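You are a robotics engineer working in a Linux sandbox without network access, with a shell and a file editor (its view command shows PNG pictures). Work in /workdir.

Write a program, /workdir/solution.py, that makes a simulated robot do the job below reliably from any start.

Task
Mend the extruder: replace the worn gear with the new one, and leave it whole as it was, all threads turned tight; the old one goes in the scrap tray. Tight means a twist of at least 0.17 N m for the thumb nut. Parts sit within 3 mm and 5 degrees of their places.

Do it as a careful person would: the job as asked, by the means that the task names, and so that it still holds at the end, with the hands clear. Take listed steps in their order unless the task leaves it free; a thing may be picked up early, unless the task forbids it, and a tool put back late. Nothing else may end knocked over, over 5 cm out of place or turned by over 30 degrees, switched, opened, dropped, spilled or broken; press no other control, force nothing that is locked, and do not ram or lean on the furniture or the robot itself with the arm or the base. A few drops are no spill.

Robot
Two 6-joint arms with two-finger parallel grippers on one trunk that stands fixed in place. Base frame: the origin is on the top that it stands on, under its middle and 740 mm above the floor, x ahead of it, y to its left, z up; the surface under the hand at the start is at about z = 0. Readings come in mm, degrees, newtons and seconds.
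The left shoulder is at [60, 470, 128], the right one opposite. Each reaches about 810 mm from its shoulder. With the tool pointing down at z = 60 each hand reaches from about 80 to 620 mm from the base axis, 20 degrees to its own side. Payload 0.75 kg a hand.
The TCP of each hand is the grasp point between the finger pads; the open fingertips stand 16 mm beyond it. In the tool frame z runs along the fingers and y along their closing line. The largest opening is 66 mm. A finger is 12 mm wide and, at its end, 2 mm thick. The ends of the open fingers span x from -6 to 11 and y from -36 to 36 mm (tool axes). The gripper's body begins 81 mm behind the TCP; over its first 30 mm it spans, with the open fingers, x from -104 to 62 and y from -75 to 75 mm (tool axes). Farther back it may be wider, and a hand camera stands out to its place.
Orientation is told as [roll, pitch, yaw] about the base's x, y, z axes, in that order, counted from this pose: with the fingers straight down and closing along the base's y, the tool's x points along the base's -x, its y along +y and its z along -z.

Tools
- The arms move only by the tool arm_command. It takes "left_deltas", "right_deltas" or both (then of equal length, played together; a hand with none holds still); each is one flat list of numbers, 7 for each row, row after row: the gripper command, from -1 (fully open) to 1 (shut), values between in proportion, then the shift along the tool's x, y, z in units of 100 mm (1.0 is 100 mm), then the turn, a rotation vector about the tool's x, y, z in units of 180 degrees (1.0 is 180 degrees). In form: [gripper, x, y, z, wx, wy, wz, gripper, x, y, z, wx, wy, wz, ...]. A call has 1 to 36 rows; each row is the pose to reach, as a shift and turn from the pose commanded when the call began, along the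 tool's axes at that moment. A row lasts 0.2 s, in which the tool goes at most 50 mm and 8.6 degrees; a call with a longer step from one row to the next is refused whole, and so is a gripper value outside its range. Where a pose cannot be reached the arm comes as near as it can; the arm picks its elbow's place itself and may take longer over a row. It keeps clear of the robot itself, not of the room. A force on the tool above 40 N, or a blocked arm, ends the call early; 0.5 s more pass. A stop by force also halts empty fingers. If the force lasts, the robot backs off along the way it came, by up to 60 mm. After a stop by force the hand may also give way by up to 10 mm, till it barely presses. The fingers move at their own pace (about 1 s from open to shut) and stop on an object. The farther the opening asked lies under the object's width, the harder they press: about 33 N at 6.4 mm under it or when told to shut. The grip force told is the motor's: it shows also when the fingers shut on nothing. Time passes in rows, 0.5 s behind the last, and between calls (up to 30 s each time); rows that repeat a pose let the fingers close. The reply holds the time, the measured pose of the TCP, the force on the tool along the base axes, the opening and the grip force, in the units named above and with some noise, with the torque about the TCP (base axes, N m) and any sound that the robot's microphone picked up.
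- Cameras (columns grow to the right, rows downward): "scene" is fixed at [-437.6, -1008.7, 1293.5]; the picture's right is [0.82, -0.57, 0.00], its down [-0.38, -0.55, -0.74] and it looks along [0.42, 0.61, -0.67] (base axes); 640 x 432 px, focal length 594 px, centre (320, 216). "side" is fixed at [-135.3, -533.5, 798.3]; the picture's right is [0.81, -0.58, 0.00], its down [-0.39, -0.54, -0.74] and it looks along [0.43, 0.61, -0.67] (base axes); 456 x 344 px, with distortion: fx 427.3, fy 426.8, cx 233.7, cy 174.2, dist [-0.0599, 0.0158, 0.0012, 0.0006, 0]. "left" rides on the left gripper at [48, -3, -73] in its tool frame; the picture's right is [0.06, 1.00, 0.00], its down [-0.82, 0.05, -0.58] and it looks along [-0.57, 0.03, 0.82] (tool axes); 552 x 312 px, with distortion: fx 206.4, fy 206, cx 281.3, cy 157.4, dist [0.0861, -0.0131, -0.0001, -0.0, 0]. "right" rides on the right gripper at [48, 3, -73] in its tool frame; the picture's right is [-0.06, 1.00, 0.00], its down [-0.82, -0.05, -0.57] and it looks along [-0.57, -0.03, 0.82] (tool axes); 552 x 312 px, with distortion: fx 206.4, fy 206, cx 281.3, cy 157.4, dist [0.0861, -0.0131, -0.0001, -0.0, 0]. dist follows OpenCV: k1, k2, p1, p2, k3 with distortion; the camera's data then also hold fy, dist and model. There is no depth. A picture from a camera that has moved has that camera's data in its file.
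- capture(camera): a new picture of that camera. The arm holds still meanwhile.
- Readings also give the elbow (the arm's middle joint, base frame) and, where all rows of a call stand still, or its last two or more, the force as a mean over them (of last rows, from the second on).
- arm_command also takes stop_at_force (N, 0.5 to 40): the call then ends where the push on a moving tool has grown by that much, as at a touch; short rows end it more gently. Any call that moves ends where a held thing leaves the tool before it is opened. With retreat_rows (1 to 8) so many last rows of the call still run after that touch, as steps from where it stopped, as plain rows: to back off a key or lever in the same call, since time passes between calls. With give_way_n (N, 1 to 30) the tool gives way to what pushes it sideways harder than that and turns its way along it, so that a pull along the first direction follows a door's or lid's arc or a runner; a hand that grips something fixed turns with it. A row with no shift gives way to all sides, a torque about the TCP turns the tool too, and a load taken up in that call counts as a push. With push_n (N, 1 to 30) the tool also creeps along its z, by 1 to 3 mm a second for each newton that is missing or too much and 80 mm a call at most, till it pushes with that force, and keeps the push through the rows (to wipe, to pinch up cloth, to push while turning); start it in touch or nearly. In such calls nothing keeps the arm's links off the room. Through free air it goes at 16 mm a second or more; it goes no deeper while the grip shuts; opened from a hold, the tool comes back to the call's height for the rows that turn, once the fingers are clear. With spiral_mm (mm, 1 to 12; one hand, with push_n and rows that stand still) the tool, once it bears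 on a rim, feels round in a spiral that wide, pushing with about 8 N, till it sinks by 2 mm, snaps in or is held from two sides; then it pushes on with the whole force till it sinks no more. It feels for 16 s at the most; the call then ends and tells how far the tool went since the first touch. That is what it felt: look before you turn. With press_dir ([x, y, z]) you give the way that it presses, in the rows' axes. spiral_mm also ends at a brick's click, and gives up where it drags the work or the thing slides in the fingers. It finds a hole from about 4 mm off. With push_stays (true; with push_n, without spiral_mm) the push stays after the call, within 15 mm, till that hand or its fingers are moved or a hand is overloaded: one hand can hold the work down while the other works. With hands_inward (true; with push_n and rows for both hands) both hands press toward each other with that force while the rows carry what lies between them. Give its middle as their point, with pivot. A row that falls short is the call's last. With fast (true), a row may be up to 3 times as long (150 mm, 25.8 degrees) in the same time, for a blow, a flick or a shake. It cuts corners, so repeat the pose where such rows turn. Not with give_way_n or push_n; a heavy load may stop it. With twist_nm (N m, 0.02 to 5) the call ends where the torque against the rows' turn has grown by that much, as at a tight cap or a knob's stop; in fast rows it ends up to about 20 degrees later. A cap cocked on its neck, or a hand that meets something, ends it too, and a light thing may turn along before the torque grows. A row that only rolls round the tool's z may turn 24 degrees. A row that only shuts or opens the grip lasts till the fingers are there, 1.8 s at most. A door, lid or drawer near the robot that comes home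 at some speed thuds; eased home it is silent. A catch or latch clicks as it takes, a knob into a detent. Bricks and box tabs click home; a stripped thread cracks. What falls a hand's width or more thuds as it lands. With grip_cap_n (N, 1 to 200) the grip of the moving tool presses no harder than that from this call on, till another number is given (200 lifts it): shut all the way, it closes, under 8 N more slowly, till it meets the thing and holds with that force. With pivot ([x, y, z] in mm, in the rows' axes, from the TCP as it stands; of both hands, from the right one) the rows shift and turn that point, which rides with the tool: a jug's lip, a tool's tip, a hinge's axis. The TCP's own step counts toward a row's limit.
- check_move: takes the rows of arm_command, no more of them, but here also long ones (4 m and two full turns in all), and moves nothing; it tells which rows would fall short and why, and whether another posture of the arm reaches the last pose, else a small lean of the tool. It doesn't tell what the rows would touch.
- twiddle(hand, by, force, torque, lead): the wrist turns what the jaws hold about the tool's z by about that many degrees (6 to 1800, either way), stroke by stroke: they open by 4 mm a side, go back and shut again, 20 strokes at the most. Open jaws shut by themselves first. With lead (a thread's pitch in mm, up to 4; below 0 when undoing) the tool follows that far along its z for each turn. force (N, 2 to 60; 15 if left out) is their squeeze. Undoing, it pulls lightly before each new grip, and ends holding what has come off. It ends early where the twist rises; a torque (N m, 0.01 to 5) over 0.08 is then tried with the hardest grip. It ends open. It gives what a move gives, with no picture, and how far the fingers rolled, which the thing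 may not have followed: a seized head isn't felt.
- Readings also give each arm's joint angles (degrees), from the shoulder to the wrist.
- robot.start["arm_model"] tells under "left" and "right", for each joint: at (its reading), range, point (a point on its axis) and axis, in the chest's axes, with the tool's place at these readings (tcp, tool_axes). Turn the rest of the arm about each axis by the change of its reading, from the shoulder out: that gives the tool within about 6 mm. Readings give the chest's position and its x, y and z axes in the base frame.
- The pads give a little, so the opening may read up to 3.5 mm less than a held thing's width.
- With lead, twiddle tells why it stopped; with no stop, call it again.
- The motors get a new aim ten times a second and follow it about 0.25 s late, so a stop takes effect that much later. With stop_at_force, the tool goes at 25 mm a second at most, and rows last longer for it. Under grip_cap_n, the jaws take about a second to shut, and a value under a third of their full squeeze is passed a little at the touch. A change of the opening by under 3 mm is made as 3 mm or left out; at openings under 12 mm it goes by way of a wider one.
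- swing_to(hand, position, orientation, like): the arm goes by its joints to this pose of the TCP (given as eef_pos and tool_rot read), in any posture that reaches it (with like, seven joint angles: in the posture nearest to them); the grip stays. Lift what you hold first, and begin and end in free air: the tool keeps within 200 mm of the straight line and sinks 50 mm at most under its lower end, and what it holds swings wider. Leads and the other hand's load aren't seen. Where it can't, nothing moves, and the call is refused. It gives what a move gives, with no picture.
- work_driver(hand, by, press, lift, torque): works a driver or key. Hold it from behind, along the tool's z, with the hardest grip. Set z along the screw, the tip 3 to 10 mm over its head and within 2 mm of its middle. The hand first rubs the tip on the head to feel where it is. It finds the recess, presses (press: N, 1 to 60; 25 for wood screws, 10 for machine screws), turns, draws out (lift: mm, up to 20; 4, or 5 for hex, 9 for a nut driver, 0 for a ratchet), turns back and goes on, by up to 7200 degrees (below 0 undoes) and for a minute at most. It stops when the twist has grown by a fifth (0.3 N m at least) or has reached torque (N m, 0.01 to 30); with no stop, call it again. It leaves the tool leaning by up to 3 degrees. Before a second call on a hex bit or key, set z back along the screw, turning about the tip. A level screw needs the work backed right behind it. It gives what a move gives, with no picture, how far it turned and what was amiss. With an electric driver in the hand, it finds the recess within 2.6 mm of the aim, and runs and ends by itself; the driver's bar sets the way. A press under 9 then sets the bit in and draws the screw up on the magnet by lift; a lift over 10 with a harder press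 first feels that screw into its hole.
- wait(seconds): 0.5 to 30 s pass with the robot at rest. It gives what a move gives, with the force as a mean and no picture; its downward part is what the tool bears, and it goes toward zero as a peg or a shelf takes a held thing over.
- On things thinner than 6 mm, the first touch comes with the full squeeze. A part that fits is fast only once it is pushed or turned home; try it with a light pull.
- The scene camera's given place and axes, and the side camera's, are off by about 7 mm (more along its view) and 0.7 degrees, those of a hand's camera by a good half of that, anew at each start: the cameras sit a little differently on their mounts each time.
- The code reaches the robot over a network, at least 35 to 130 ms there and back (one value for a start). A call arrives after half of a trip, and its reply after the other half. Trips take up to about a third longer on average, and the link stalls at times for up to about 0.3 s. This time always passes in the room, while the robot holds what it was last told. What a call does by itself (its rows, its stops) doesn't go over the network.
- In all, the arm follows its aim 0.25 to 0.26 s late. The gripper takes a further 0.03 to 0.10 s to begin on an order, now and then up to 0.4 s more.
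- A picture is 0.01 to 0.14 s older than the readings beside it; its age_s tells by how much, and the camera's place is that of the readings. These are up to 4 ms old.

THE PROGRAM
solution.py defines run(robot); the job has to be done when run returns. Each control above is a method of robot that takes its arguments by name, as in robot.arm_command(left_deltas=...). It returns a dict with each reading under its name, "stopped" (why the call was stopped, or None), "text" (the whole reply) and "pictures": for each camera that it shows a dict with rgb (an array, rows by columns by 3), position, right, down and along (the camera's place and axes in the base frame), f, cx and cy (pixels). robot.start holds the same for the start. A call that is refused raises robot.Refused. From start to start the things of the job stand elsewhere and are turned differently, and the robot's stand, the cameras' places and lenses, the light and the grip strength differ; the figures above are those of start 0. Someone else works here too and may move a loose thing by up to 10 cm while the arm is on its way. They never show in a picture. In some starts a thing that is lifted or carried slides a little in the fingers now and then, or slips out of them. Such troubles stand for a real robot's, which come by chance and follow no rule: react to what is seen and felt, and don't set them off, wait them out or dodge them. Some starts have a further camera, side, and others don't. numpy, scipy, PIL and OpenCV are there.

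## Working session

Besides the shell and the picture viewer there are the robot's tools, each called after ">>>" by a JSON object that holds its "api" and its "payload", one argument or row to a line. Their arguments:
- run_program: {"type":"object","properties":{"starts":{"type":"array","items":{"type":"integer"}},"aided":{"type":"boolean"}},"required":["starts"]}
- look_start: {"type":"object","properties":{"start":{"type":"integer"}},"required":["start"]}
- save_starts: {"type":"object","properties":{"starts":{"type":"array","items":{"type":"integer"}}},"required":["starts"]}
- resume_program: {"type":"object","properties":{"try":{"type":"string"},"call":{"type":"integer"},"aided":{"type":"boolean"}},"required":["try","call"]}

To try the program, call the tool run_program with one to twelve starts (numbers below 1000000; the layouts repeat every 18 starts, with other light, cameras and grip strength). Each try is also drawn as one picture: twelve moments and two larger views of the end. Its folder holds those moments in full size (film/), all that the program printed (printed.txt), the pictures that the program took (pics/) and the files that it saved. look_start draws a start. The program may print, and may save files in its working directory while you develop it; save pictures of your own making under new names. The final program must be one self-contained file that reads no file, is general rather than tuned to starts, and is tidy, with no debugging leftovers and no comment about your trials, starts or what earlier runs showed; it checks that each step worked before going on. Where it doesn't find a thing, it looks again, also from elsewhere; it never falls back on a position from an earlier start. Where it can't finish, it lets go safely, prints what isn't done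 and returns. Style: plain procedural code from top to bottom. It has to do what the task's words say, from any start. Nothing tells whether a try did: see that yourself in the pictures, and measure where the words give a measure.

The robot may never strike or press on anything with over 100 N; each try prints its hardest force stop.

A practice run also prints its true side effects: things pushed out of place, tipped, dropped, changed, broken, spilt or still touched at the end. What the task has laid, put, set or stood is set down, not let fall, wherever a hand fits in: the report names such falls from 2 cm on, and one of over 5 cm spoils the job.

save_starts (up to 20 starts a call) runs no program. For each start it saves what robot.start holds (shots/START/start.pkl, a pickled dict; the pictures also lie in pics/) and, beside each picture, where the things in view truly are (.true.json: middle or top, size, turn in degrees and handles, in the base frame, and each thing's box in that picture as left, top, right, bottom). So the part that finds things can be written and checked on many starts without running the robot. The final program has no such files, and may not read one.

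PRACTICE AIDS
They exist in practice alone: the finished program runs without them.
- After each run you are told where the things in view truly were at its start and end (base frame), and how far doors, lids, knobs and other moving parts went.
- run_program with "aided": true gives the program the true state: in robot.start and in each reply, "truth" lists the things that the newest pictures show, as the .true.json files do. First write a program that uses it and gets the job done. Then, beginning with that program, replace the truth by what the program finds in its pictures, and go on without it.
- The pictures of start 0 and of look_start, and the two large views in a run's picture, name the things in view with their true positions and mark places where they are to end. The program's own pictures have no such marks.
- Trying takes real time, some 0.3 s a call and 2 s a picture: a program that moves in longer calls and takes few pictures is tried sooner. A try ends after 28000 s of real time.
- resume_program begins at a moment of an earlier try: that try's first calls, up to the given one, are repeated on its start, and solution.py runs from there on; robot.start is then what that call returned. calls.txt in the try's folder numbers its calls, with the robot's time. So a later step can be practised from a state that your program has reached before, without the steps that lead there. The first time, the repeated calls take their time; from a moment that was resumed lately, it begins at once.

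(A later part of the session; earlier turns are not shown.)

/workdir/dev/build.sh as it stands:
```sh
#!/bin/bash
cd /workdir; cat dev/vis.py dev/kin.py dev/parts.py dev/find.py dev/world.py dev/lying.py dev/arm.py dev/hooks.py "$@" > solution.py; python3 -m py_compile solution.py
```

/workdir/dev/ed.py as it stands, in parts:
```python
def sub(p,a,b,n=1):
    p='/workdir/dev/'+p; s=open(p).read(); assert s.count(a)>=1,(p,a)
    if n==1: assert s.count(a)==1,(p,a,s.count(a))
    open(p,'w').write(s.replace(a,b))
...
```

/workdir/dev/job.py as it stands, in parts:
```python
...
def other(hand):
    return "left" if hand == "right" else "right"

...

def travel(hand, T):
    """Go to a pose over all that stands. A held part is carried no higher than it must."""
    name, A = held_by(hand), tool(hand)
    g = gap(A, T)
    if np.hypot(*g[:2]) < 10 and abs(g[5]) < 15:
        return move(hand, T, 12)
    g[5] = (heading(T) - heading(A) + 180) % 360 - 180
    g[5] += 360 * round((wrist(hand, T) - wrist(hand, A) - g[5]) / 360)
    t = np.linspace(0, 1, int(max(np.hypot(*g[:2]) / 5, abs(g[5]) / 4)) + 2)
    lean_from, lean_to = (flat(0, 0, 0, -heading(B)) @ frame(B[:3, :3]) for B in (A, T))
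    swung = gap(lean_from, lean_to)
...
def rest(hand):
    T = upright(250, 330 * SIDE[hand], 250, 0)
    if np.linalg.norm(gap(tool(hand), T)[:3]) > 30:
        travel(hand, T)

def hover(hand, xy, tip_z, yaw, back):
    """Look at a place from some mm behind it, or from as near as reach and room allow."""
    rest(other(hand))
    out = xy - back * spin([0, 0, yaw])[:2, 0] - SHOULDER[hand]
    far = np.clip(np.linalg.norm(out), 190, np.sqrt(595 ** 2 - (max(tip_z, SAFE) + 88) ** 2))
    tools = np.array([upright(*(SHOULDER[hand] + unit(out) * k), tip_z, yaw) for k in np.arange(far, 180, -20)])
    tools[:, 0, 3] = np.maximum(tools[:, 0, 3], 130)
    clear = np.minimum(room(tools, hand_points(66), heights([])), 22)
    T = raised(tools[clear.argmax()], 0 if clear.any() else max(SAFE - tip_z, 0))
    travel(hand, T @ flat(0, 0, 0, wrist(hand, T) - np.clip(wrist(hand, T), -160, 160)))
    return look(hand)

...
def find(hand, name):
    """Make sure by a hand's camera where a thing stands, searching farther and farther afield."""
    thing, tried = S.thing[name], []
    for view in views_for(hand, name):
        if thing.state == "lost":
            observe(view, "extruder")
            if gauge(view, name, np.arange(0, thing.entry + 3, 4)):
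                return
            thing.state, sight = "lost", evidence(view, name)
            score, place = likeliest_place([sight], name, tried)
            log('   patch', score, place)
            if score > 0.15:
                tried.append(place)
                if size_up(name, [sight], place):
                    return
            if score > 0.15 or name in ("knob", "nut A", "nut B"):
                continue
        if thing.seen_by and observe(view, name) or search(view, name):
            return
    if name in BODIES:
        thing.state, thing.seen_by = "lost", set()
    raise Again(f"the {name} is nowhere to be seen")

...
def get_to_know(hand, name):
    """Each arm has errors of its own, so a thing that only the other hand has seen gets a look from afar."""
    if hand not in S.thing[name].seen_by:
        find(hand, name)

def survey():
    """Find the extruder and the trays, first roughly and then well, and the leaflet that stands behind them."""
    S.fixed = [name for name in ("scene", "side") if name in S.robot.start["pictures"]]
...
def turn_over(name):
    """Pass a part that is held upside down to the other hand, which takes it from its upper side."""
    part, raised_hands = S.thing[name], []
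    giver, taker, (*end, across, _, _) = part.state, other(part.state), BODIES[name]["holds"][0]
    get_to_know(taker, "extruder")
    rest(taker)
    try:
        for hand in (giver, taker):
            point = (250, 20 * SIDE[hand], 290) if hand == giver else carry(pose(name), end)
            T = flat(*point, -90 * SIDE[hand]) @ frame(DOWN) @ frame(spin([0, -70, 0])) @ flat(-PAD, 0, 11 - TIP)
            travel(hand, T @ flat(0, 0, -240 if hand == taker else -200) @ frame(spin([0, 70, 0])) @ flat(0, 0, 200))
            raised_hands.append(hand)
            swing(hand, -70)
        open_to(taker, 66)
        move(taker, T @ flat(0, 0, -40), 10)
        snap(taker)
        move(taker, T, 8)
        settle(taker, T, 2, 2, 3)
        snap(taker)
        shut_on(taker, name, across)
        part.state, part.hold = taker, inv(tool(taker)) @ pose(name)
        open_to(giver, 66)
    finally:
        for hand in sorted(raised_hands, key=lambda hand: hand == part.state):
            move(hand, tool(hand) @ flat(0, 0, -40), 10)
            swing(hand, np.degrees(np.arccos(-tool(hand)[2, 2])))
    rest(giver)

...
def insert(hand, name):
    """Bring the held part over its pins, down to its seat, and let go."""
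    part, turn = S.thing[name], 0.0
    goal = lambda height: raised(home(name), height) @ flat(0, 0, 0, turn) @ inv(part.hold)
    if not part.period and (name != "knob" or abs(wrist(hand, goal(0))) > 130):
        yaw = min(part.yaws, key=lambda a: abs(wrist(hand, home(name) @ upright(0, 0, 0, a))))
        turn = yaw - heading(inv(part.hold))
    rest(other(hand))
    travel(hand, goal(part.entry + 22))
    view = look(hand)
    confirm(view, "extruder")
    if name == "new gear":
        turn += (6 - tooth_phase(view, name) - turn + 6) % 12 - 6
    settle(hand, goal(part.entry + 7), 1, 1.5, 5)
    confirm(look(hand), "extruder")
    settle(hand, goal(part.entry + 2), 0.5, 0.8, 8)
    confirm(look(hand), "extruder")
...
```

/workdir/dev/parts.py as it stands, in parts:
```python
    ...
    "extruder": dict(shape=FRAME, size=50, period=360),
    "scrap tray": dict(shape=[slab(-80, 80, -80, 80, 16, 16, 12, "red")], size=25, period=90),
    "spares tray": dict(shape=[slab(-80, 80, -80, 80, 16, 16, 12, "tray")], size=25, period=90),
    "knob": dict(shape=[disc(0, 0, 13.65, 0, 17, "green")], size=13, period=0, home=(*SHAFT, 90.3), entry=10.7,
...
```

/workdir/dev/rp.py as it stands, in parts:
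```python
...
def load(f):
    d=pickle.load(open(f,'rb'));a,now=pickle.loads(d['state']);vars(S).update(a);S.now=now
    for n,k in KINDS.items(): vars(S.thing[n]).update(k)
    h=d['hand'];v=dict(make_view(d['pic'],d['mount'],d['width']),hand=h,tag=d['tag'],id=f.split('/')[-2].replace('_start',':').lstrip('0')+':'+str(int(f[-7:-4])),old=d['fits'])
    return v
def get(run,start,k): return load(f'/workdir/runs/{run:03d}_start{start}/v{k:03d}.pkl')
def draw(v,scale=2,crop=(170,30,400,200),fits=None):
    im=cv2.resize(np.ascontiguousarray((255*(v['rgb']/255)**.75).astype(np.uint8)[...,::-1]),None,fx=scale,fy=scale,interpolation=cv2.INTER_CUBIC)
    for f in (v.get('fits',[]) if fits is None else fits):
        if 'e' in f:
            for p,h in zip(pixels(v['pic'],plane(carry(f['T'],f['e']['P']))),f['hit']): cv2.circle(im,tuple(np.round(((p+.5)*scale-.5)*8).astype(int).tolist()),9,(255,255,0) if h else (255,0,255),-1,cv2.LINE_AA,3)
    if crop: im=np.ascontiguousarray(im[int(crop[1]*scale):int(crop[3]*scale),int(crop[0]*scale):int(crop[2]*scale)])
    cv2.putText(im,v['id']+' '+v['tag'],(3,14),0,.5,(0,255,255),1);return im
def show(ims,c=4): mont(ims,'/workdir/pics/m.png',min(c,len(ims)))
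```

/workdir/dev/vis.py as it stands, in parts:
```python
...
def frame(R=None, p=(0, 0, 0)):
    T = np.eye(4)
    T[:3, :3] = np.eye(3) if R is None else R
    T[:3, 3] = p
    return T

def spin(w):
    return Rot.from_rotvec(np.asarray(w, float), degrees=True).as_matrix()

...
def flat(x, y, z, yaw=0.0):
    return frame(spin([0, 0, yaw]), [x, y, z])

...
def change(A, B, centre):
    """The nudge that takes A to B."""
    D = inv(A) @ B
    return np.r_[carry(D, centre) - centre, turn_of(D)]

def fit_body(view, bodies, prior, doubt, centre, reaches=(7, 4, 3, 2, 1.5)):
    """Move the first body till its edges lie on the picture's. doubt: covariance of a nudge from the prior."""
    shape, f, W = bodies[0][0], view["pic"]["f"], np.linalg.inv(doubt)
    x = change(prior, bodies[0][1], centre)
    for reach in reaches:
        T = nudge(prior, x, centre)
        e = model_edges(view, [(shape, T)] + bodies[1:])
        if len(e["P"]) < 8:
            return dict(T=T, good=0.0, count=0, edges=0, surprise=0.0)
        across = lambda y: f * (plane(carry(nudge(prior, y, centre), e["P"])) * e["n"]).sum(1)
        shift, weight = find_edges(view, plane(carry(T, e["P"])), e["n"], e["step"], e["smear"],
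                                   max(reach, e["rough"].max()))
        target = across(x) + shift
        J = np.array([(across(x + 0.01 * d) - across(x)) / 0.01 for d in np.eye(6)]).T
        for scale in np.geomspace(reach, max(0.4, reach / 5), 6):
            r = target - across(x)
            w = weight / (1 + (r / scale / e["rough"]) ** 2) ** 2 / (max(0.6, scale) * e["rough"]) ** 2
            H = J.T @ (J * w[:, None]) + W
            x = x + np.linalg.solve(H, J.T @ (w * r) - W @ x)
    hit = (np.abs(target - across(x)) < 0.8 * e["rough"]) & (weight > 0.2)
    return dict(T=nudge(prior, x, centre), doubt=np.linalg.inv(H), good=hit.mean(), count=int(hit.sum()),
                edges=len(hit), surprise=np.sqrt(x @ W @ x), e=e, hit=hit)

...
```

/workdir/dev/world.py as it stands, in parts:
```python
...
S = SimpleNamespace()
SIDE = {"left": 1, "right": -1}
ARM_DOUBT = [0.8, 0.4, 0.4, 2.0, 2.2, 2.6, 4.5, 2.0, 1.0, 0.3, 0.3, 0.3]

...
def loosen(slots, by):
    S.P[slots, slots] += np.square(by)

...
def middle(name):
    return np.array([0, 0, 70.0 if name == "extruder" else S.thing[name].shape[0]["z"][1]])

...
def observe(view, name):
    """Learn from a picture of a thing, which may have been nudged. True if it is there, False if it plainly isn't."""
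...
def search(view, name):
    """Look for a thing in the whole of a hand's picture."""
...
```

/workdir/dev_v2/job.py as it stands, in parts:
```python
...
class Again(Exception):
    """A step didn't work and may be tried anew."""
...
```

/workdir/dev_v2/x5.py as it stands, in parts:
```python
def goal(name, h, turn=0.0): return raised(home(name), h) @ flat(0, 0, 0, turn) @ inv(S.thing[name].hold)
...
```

```bash
cd /workdir/dev; f=../runs/040_start69/log.txt; grep -E '^  v|==|!!' $f | sed -n '1,12p' | cut -c1-120; echo ...; sed -n '222,330p' $f | grep -E '^  v|==|!!' | cut -c1-120 | head -50; cat > t43.py <<'EOF'
from rp import *
ims=[]
for k in (4,30,31,32,33,36):
    v=get(40,69,k); ims.append(draw(v,1.2,None,v['old'][-1:] if k!=31 else v['old'][:1]))
    print(k,v['hand'],S.x[S.arm['right'].slots],np.sqrt(np.diag(S.P))[S.arm['right'].slots])
show(ims,3)
EOF
python3 t43.py
```

```text
  v1 extruder NO good 0.45 n 118 sur 3.4 d [29.4 -1.2  1.6 -2.  -0.5 -1.3]
  v1 extruder ok good 0.92 n 257 sur 1.8 d [-0.3  0.2  1.6  1.8 -1.6 -1.4]
  v1 extruder ok good 0.92 n 257 sur 1.8 d [-0.3  0.2  1.6  1.8 -1.6 -1.4]
  v2 extruder ok good 0.91 n 357 sur 2.5 d [-0.  -0.2  0.4  0.4  0.1 -0.2]
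  v3 extruder ok good 0.90 n 244 sur 0.9 d [ 0.2  0.  -0.  -0.  -0.1 -0. ]
  v4 scrap tray ok good 0.75 n 63 sur 1.9 d [ 3.9 -0.3 -6.3  0.4 -0.5 -3.1]
  v4 scrap tray ok good 0.75 n 63 sur 1.9 d [ 3.9 -0.3 -6.3  0.4 -0.5 -3.1]
  v5 spares tray ok good 0.92 n 93 sur 2.7 d [ 0.3 -0.4 -2.5  0.8 -0.1 -0.7]
  v5 spares tray ok good 0.92 n 93 sur 2.7 d [ 0.3 -0.4 -2.5  0.8 -0.1 -0.7]
== survey_ 90.9
  v6 extruder ok good 0.91 n 227 sur 0.8 d [ 0.4  0.3  0.6 -0.  -0.1 -0. ]
  v7 extruder ok good 0.90 n 249 sur 1.2 d [ 0.  -0.3  0.3 -0.   0.   0. ]
...
  v35 extruder ok good 0.96 n 108 sur 0.9 d [ 0.9  0.8 -0.2  0.  -0.   4.3]
  v36 extruder NO good 0.30 n 57 sur 2.3 d [ 0.4 -6.8  4.9 -0.1 -0.1  2.5]
  v36 extruder NO good 0.31 n 58 sur 2.1 d [ 0.4 -6.8  5.  -0.   0.1  2.6]
  v36 extruder NO good 0.30 n 56 sur 1.8 d [ 1.6 -0.4  4.9  0.1  0.1 -0.9]
  v36 extruder NO good 0.21 n 31 sur 0.6 d [-4.4 -2.  -0.7 -0.1  0.2 -1.4]
  v37 extruder ok good 0.63 n 147 sur 4.7 d [ 5.9 -0.4 11.2 -1.3  2.2 -1.3]
  v37 extruder NO good 0.30 n 75 sur 3.2 d [-6.5 -1.   8.7 -0.6  0.1 -1.8]
  v38 extruder NO good 0.37 n 55 sur 1.3 d [ 0.7  0.3  3.   0.1 -0.4 -2.4]
  v38 extruder NO good 0.45 n 62 sur 2.5 d [ 1.6  0.2  7.  -0.  -0.7 -1.3]
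  v39 extruder NO good 0.55 n 113 sur 2.6 d [ 4.8 -4.3  0.9 -1.6  2.  -0.9]
  v39 extruder NO good 0.49 n 92 sur 1.5 d [-8.7  4.8 -1.8  1.   0.1 -0.8]
  v40 extruder ok good 0.85 n 147 sur 1.3 d [ 8.  -1.9 -0.3  0.   0.  -3.5]
  v40 extruder NO good 0.53 n 84 sur 1.2 d [-7.2  0.5  0.4 -0.   0.  -3.7]
  v40 extruder ok good 0.85 n 147 sur 1.3 d [ 8.  -1.9 -0.3  0.   0.  -3.5]
  v41 extruder NO good 0.36 n 77 sur 3.0 d [ 0.7  3.6  6.3 -1.1  1.9  0.2]
  v41 extruder NO good 0.37 n 79 sur 3.1 d [ 0.6  3.5  6.4 -1.2  2.2  0.3]
!! the extruder is not where it was
== again_395 395.3
  v42 extruder ok good 0.94 n 102 sur 0.9 d [ 0.4  0.9 -0.2  0.   0.   4.2]
  v42 extruder NO good 0.47 n 59 sur 0.9 d [-1.2  0.7  0.1 -0.   0.   4.2]
  v42 extruder ok good 0.94 n 102 sur 0.9 d [ 0.4  0.9 -0.2  0.   0.   4.2]
  v43 extruder NO good 0.28 n 48 sur 2.1 d [ 0.3 -6.9  4.8  0.1 -0.2  2.2]
  v43 extruder NO good 0.31 n 57 sur 1.9 d [ 0.4 -6.9  4.7  0.  -0.   2.4]
  v43 extruder NO good 0.51 n 91 sur 4.8 d [ 2.8 -2.3  7.9 -2.   3.3 -0. ]
  v43 extruder NO good 0.26 n 42 sur 2.4 d [-6.4 -2.3 -0.6 -1.9  0.3 -1.5]
  v44 extruder NO good 0.40 n 93 sur 2.2 d [ 6.5  1.4  5.2 -0.9  1.  -1.6]
  v44 extruder NO good 0.30 n 75 sur 3.0 d [-6.9 -1.   9.  -0.7  0.2 -1.8]
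  v45 extruder NO good 0.36 n 51 sur 1.2 d [ 0.7 -0.2  3.3 -0.1 -0.  -2.3]
  v45 extruder NO good 0.41 n 51 sur 2.2 d [ 1.6  0.4  6.9 -0.3 -0.6 -1.3]
  v46 extruder NO good 0.52 n 115 sur 2.6 d [ 4.9 -3.5  1.3 -1.6  2.  -1. ]
  v46 extruder NO good 0.51 n 95 sur 1.7 d [-12.3   4.9  -2.8   0.3   0.5  -0.9]
  v47 extruder ok good 0.84 n 144 sur 1.3 d [ 8.2 -2.1 -0.1 -0.   0.  -3.5]
  v47 extruder NO good 0.49 n 78 sur 1.2 d [-7.4  0.7  0.6 -0.   0.  -3.6]
  v47 extruder ok good 0.84 n 144 sur 1.3 d [ 8.2 -2.1 -0.1 -0.   0.  -3.5]
  v48 extruder NO good 0.39 n 83 sur 2.7 d [ 0.1  3.7  6.1 -0.9  1.9  0.2]
  v48 extruder NO good 0.41 n 89 sur 2.9 d [ 0.   3.7  6.3 -0.9  2.1  0.3]
!! the extruder is not where it was
== again_473 473.6
  v49 extruder ok good 0.95 n 104 sur 0.9 d [0.3 1.  0.  0.  0.  4.2]
  v49 extruder NO good 0.47 n 61 sur 1.0 d [-0.9  0.4 -0.5 -0.  -0.   4.3]
  v49 extruder ok good 0.95 n 104 sur 0.9 d [0.3 1.  0.  0.  0.  4.2]
  v50 extruder NO good 0.32 n 59 sur 2.2 d [ 0.8 -7.2  5.4 -0.3  0.   2.3]
  v50 extruder NO good 0.30 n 56 sur 2.0 d [ 0.8 -7.3  5.4 -0.3  0.2  2.3]
  v50 extruder ok good 0.64 n 96 sur 4.3 d [ 0.8 -1.8  7.6 -1.7  3.1 -0.3]
  v50 extruder NO good 0.21 n 31 sur 0.7 d [-4.5 -2.1 -0.4 -0.4  0.1  0.7]
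  v51 extruder ok good 0.59 n 129 sur 4.0 d [ 5.8 -2.5 11.4 -1.   2.1 -1.3]
  v51 extruder NO good 0.29 n 72 sur 2.7 d [-6.5  1.2  8.8 -0.6  0.  -1.8]
  v52 extruder NO good 0.39 n 57 sur 1.3 d [ 0.7 -0.   3.4  0.1 -0.4 -2.4]
  v52 extruder NO good 0.44 n 56 sur 2.2 d [ 1.6  0.3  7.3 -0.2 -0.9 -1.4]
  v53 extruder NO good 0.54 n 115 sur 2.8 d [ 5.7 -3.7  1.9 -1.8  2.1 -0.9]
4 right [0. 0. 0. 0. 0. 0. 0. 0. 0. 0. 0. 0.] [0.8  0.41 0.41 2.   2.2  2.6  4.51 2.03 1.06 0.3  0.3  0.3 ]
30 right [ 0.08 -0.5  -0.38 -0.59  0.9  -0.63 -0.07  0.01  0.53  0.02  0.01 -0.01] [0.76 0.31 0.37 1.1  0.72 2.31 4.18 2.17 1.3  0.3  0.3  0.3 ]
31 right [ 0.08 -0.5  -0.38 -0.59  0.9  -0.63 -0.07  0.01  0.53  0.02  0.01 -0.01] [0.76 0.31 0.37 1.1  0.72 2.31 4.18 2.17 1.31 0.3  0.3  0.3 ]
32 right [ 0.08 -0.5  -0.38 -0.59  0.9  -0.63 -0.07  0.01  0.53  0.02  0.01 -0.01] [0.76 0.32 0.38 1.1  0.72 2.31 4.19 2.17 1.31 0.3  0.3  0.3 ]
33 right [ 0.08 -0.5  -0.38 -0.59  0.9  -0.63 -0.07  0.01  0.53  0.02  0.01 -0.01] [0.76 0.32 0.38 1.1  0.72 2.31 4.19 2.17 1.31 0.3  0.3  0.3 ]
36 right [ 0.08 -0.5  -0.38 -0.59  0.9  -0.63 -0.07  0.01  0.53  0.02  0.01 -0.01] [0.76 0.33 0.39 1.1  0.73 2.32 4.23 2.25 1.43 0.3  0.3  0.3 ]
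```

View /workdir/pics/m.png

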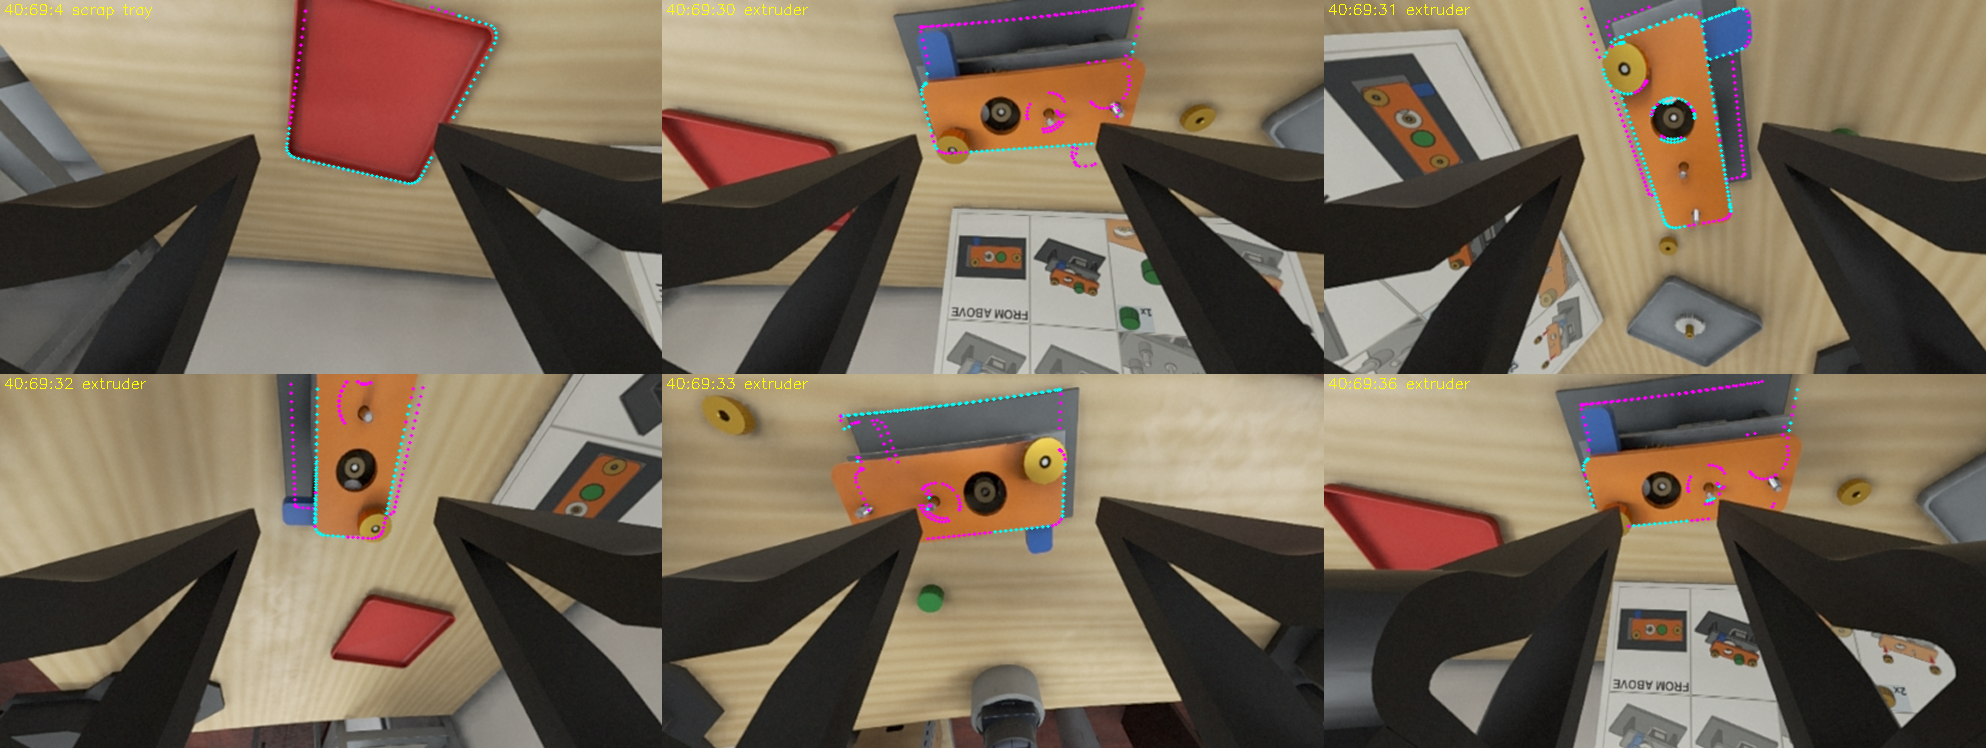

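```bash
cd /workdir/dev; grep -n "\.size\|\"size\"" *.py | grep -v "^t[0-9]\|^x[0-9]"; grep -n "rest(\|travel(" job.py; python3 - <<'EOF'
from ed import *
sub('parts.py','"red")], size=25','"red")], size=12')
sub('parts.py','"tray")], size=25','"tray")], size=12')
sub('job.py','''def travel(hand, T):
    """Go to a pose over all that stands. A held part is carried no higher than it must."""
''','''def travel(hand, T, alone=True):
    """Go to a pose over all that stands, with the other arm out of the way. A part is carried no higher than it must."""
    if alone:
        rest(other(hand))
'''.replace('Go to a pose over all that stands, with the other arm out of the way. A part is carried no higher than it must.','Park the other arm and go to a pose over all that stands. A held part is carried no higher than it must.'))
sub('job.py','''        travel(hand, T)

def hover''','''        travel(hand, T, False)

def hover''')
sub('job.py','''    rest(other(hand))
    out = xy - back''','''    out = xy - back''')
sub('job.py','''    rest(other(hand))
    travel(hand, goal(part.entry + 22))''','''    travel(hand, goal(part.entry + 22))''')
sub('job.py','''    get_to_know(taker, "extruder")
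    rest(taker)
''','''    get_to_know(taker, "extruder")
''')
sub('job.py','''            travel(hand, T @ flat(0, 0, -240 if hand == taker else -200) @ frame(spin([0, 70, 0])) @ flat(0, 0, 200))
''','''            wrist_there = T @ flat(0, 0, -240 if hand == taker else -200)
            travel(hand, wrist_there @ frame(spin([0, 70, 0])) @ flat(0, 0, 200), hand == giver)
''')
sub('job.py','''    if hand not in S.thing[name].seen_by:
        find(hand, name)
''','''    if hand not in S.thing[name].seen_by:
        find(hand, name)
    if hand not in S.thing[name].seen_by:
        raise Again(f"the {hand} hand doesn't make out the {name}")
''')
sub('job.py','''        if thing.seen_by and observe(view, name) or search(view, name):
            return
''','''        if thing.seen_by and observe(view, name) or search(view, name):
            return
        if name == "extruder":
            loosen(S.arm[view["hand"]].slots[:6], ARM_DOUBT[:6])
''')
EOF
cat > t44.py <<'EOF'
from rp import *
def note(view,name,fit,ok,prior): print('    ',name,ok,'%.2f'%fit['good'],fit['count'],'%.1f'%fit['surprise'],change(prior,fit['T'],middle(name)))
for k in (30,31,32,33):
    v=get(40,69,k); print(k)
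    S.thing['extruder'].seen_by=set()
    loosen(S.arm['right'].slots[:6],ARM_DOUBT[:6])
    print(search(v,'extruder'),S.x[S.arm['right'].slots])
v=get(40,69,4); print(observe(v,'scrap tray'),S.x[S.arm['right'].slots]); x,P=S.x.copy(),S.P.copy(); sl=S.arm['right'].slots
v=get(40,69,30); S.x[sl]=x[sl]; S.P[sl]=0;S.P[:,sl]=0; S.P[np.ix_(sl,sl)]=P[np.ix_(sl,sl)]
print(observe(v,'extruder'),S.x[sl])
EOF
python3 t44.py
```

```text
world.py:112:    size, C = S.thing[name].size, np.zeros((6, 6))
15:def nearest(T):
20:    main = nearest(pose("extruder"))
21:    return main if stretch(main, T) < 530 else nearest(T)
132:def travel(hand, T):
163:def rest(hand):
166:        travel(hand, T)
170:    rest(other(hand))
177:    travel(hand, T @ flat(0, 0, 0, wrist(hand, T) - np.clip(wrist(hand, T), -160, 160)))
186:        rest(hand)
226:    elif T[2, 2] < 0.98 or abs(T[2, 3] - floor) > 4.5 or stretch(nearest(T), T) > 575 or not observe(view, name):
322:    rest(other(hand))
326:    travel(hand, raised(grip(name, yaw), over + (20 if subject == "extruder" else 45)))
430:            rest(hand)
434:        travel(hand, pose(name) @ G @ flat(0, 0, -60))
465:    rest(taker)
470:            travel(hand, T @ flat(0, 0, -240 if hand == taker else -200) @ frame(spin([0, 70, 0])) @ flat(0, 0, 200))
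486:    rest(giver)
492:    travel(hand, raised(T @ inv(part.hold), 38))
514:        take(hand if stretch(hand, pose(name)) < REACH else nearest(pose(name)), name)
613:    rest(other(hand))
614:    travel(hand, goal(part.entry + 22))
668:    part, hand = S.thing[name], nearest(pose("scrap tray"))
695:        rest(hand)
30
True [ 2.48  0.54  0.03 -7.92 -0.54 -0.31 -3.95  0.43  0.22  0.05 -0.14 -0.  ]
31
True [ 2.39  0.56  0.04 -7.68 -0.77 -0.45 -3.55  0.62  0.24  0.17  0.09 -0.01]
32
True [ 2.36  0.6   0.07 -8.31 -0.41 -0.24 -3.92  0.37  0.18 -0.19 -0.05 -0.  ]
33
True [ 2.39  0.52  0.03 -7.71 -0.03 -0.23 -3.68  0.52  0.24 -0.1   0.2  -0.  ]
True [ 0.84 -0.23 -0.16 -3.09 -0.1  -0.66 -2.31  0.59  0.21  0.1  -0.07 -0.01]
True [ 1.99  0.42 -0.05 -6.6   0.01 -0.27 -4.57  1.41  0.06  0.17 -0.34 -0.  ]
```

```bash
cd /workdir/dev; cat > t45.py <<'EOF'
from rp import *
X=[]
for f in glob.glob('/workdir/runs/0[234][290]_start*/state_put_on_knob.pkl'):
    a,_=pickle.load(open(f,'rb'))
    for h in SIDE:
        if h in a['thing']['extruder'].seen_by or a['P'][a['arm'][h].slots[3],a['arm'][h].slots[3]]<.3: X.append(a['x'][a['arm'][h].slots])
X=np.array(X);print(len(X));print(np.sqrt((X**2).mean(0)));print(np.abs(X).max(0));print(np.array(ARM_DOUBT))
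EOF
python3 t45.py; f=../runs/040_start68/log.txt; n=$(grep -n "doesn't go down" $f | cut -d: -f1); sed -n "$((n-32)),$((n))p" $f | grep -v "^   at" | cut -c1-150
```

```text
   hold [ 0.3  0.  -0.3] [ 0.  -0.2  0. ]
  v85 extruder ok good 0.95 n 81 sur 0.6 d [ 0.  -0.1  0.1 -0.   0.   0. ]
632.6 r [ 6.2  2.  89.7] F [ 7.  11.   1.9] Mz 0.0 q6 -45 w 12.5   
633.8 r [ 7.   0.1 86.7] F [5.2 9.2 1.3] Mz 0.03 q6 -46 w 12.5   
635.1 r [ 7.  -0.  86.6] F [4.8 8.9 0.8] Mz 0.02 q6 -46 w 12.5   
636.3 r [ 6.2  0.1 85.9] F [ 7.6 13.3  1.7] Mz 0.03 q6 -45 w 12.5   
637.5 r [ 6.6 -0.3 85.7] F [ 8.6 14.3  1. ] Mz -0.01 q6 -45 w 12.5   
638.7 r [ 6.6 -0.4 85.8] F [ 4.4  6.2 -3.1] Mz 0.05 q6 -45 w 12.5   
640.0 r [ 7.  -0.4 86.3] F [ 2.3  3.7 -3.2] Mz 0.0 q6 -45 w 12.5   
641.2 r [ 5.7  0.4 86.8] F [ 2.   2.6 -3.7] Mz 0.02 q6 -45 w 12.5   
  v86 new gear ok good 0.80 n 53 sur 0.4 d [ 0.2 -0.2  0.  -0.1 -0.1  0. ]
   hold [ 0.3  0.  -0. ] [ 0.   0.1 -0. ]
  v86 extruder ok good 0.94 n 83 sur 1.5 d [ 0.2  0.3  0.1  0.1  0.  -0. ]
642.7 r [ 5.8 -0.1 86.5] F [ 1.7  3.6 -1.8] Mz 0.03 q6 -46 w 12.5   
643.9 r [ 5.8 -0.1 86.4] F [ 5.7 11.1  6.5] Mz -0.02 q6 -46 w 12.5   
645.1 r [ 5.8  0.  86.5] F [1.1 2.8 0.3] Mz 0.0 q6 -46 w 12.5   
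646.4 r [ 5.8  0.2 86.5] F [4.7 8.6 4.6] Mz 0.0 q6 -46 w 12.5   
   stalled [-0.9  0.1 19.9]
  v87 snap ok good 0.00 n 0 sur 0.0 d [0. 0. 0. 0. 0. 0.]
654.7 r [ 7.9  0.2 71.8] F [2.4 4.1 3.5] Mz -0.01 q6 -46 w 12.2 {'push_n': 6, 'spiral_mm': 3} stopped in row 8 (right hand): it sank and bears again, 
655.8 r [ 8.  -0.  72.1] F [-5.1 -8.  -4.6] Mz 0.02 q6 -46 w 12.2   
658.0 r [ 7.9  0.4 71.7] F [-1.2 -2.6  8.2] Mz 0.03 q6 -46 w 12.2 {'push_n': 4}  
659.0 r [ 7.9  0.4 71.8] F [-3.  -5.6 -3.3] Mz 0.0 q6 -46 w 12.2   
661.2 r [ 6.6  2.  71.6] F [-1.5 -4.3 12. ] Mz 0.02 q6 -46 w 12.2 {'push_n': 8}  
662.3 r [ 5.7  3.1 72.1] F [ 3.6  6.6 -1.6] Mz -0.01 q6 -46 w 12.2   
   seat [-1.3  3.3  5.4]
664.5 r [ 5.8  3.5 80.6] F [ -1.8  -3.5 -10.4] Mz 0.02 q6 -46 w 12.2   
666.3 r [ 2.9  5.9 98.1] F [ 0.8 -0.3 -7.3] Mz 0.01 q6 -46 w 12.2   
!! the new gear doesn't go down to its seatTraceback (most recent call last):
  File "/workdir/dev/t45.py", line 6, in <module>
    if h in a['thing']['extruder'].seen_by or a['P'][a['arm'][h].slots[3],a['arm'][h].slots[3]]<.3: X.append(a['x'][a['arm'][h].slots])
            ^^^^^^^^^^^^^^^^^^^^^^^^^^^^^^
AttributeError: 'types.SimpleNamespace' object has no attribute 'seen_by'
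```

```bash
cd /workdir/dev; sed -i "s/h in a\['thing'\]\['extruder'\].seen_by or //; s/0\[234\]\[290\]_start/0[234][90]_start/" t45.py; sed -i "s/    for h in SIDE:/    for h in SIDE if 'P' in a and len(a['arm']['left'].slots)==12 else ():/" t45.py; python3 t45.py
```

```text
72
[0.74 0.24 0.25 2.48 1.42 2.3  2.81 1.48 0.52 0.23 0.2  0.03]
[2.99 0.66 0.53 8.2  3.04 7.95 8.35 4.88 1.61 0.35 0.37 0.11]
[0.8 0.4 0.4 2.  2.2 2.6 4.5 2.  1.  0.3 0.3 0.3]
```

```bash
cd /workdir/dev; sed -i 's/^ARM_DOUBT = \[0.8, 0.4, 0.4, 2.0, 2.2, 2.6,/ARM_DOUBT = [0.9, 0.4, 0.4, 2.6, 2.2, 2.6,/' world.py; grep -n "^ARM_DOUBT" world.py; python3 final.py; ./build.sh dev/job.py
```

```text
7:ARM_DOUBT = [0.9, 0.4, 0.4, 2.6, 2.2, 2.6, 4.5, 2.0, 1.0, 0.3, 0.3, 0.3]
unused [] dups []
long []
1880 lines
```

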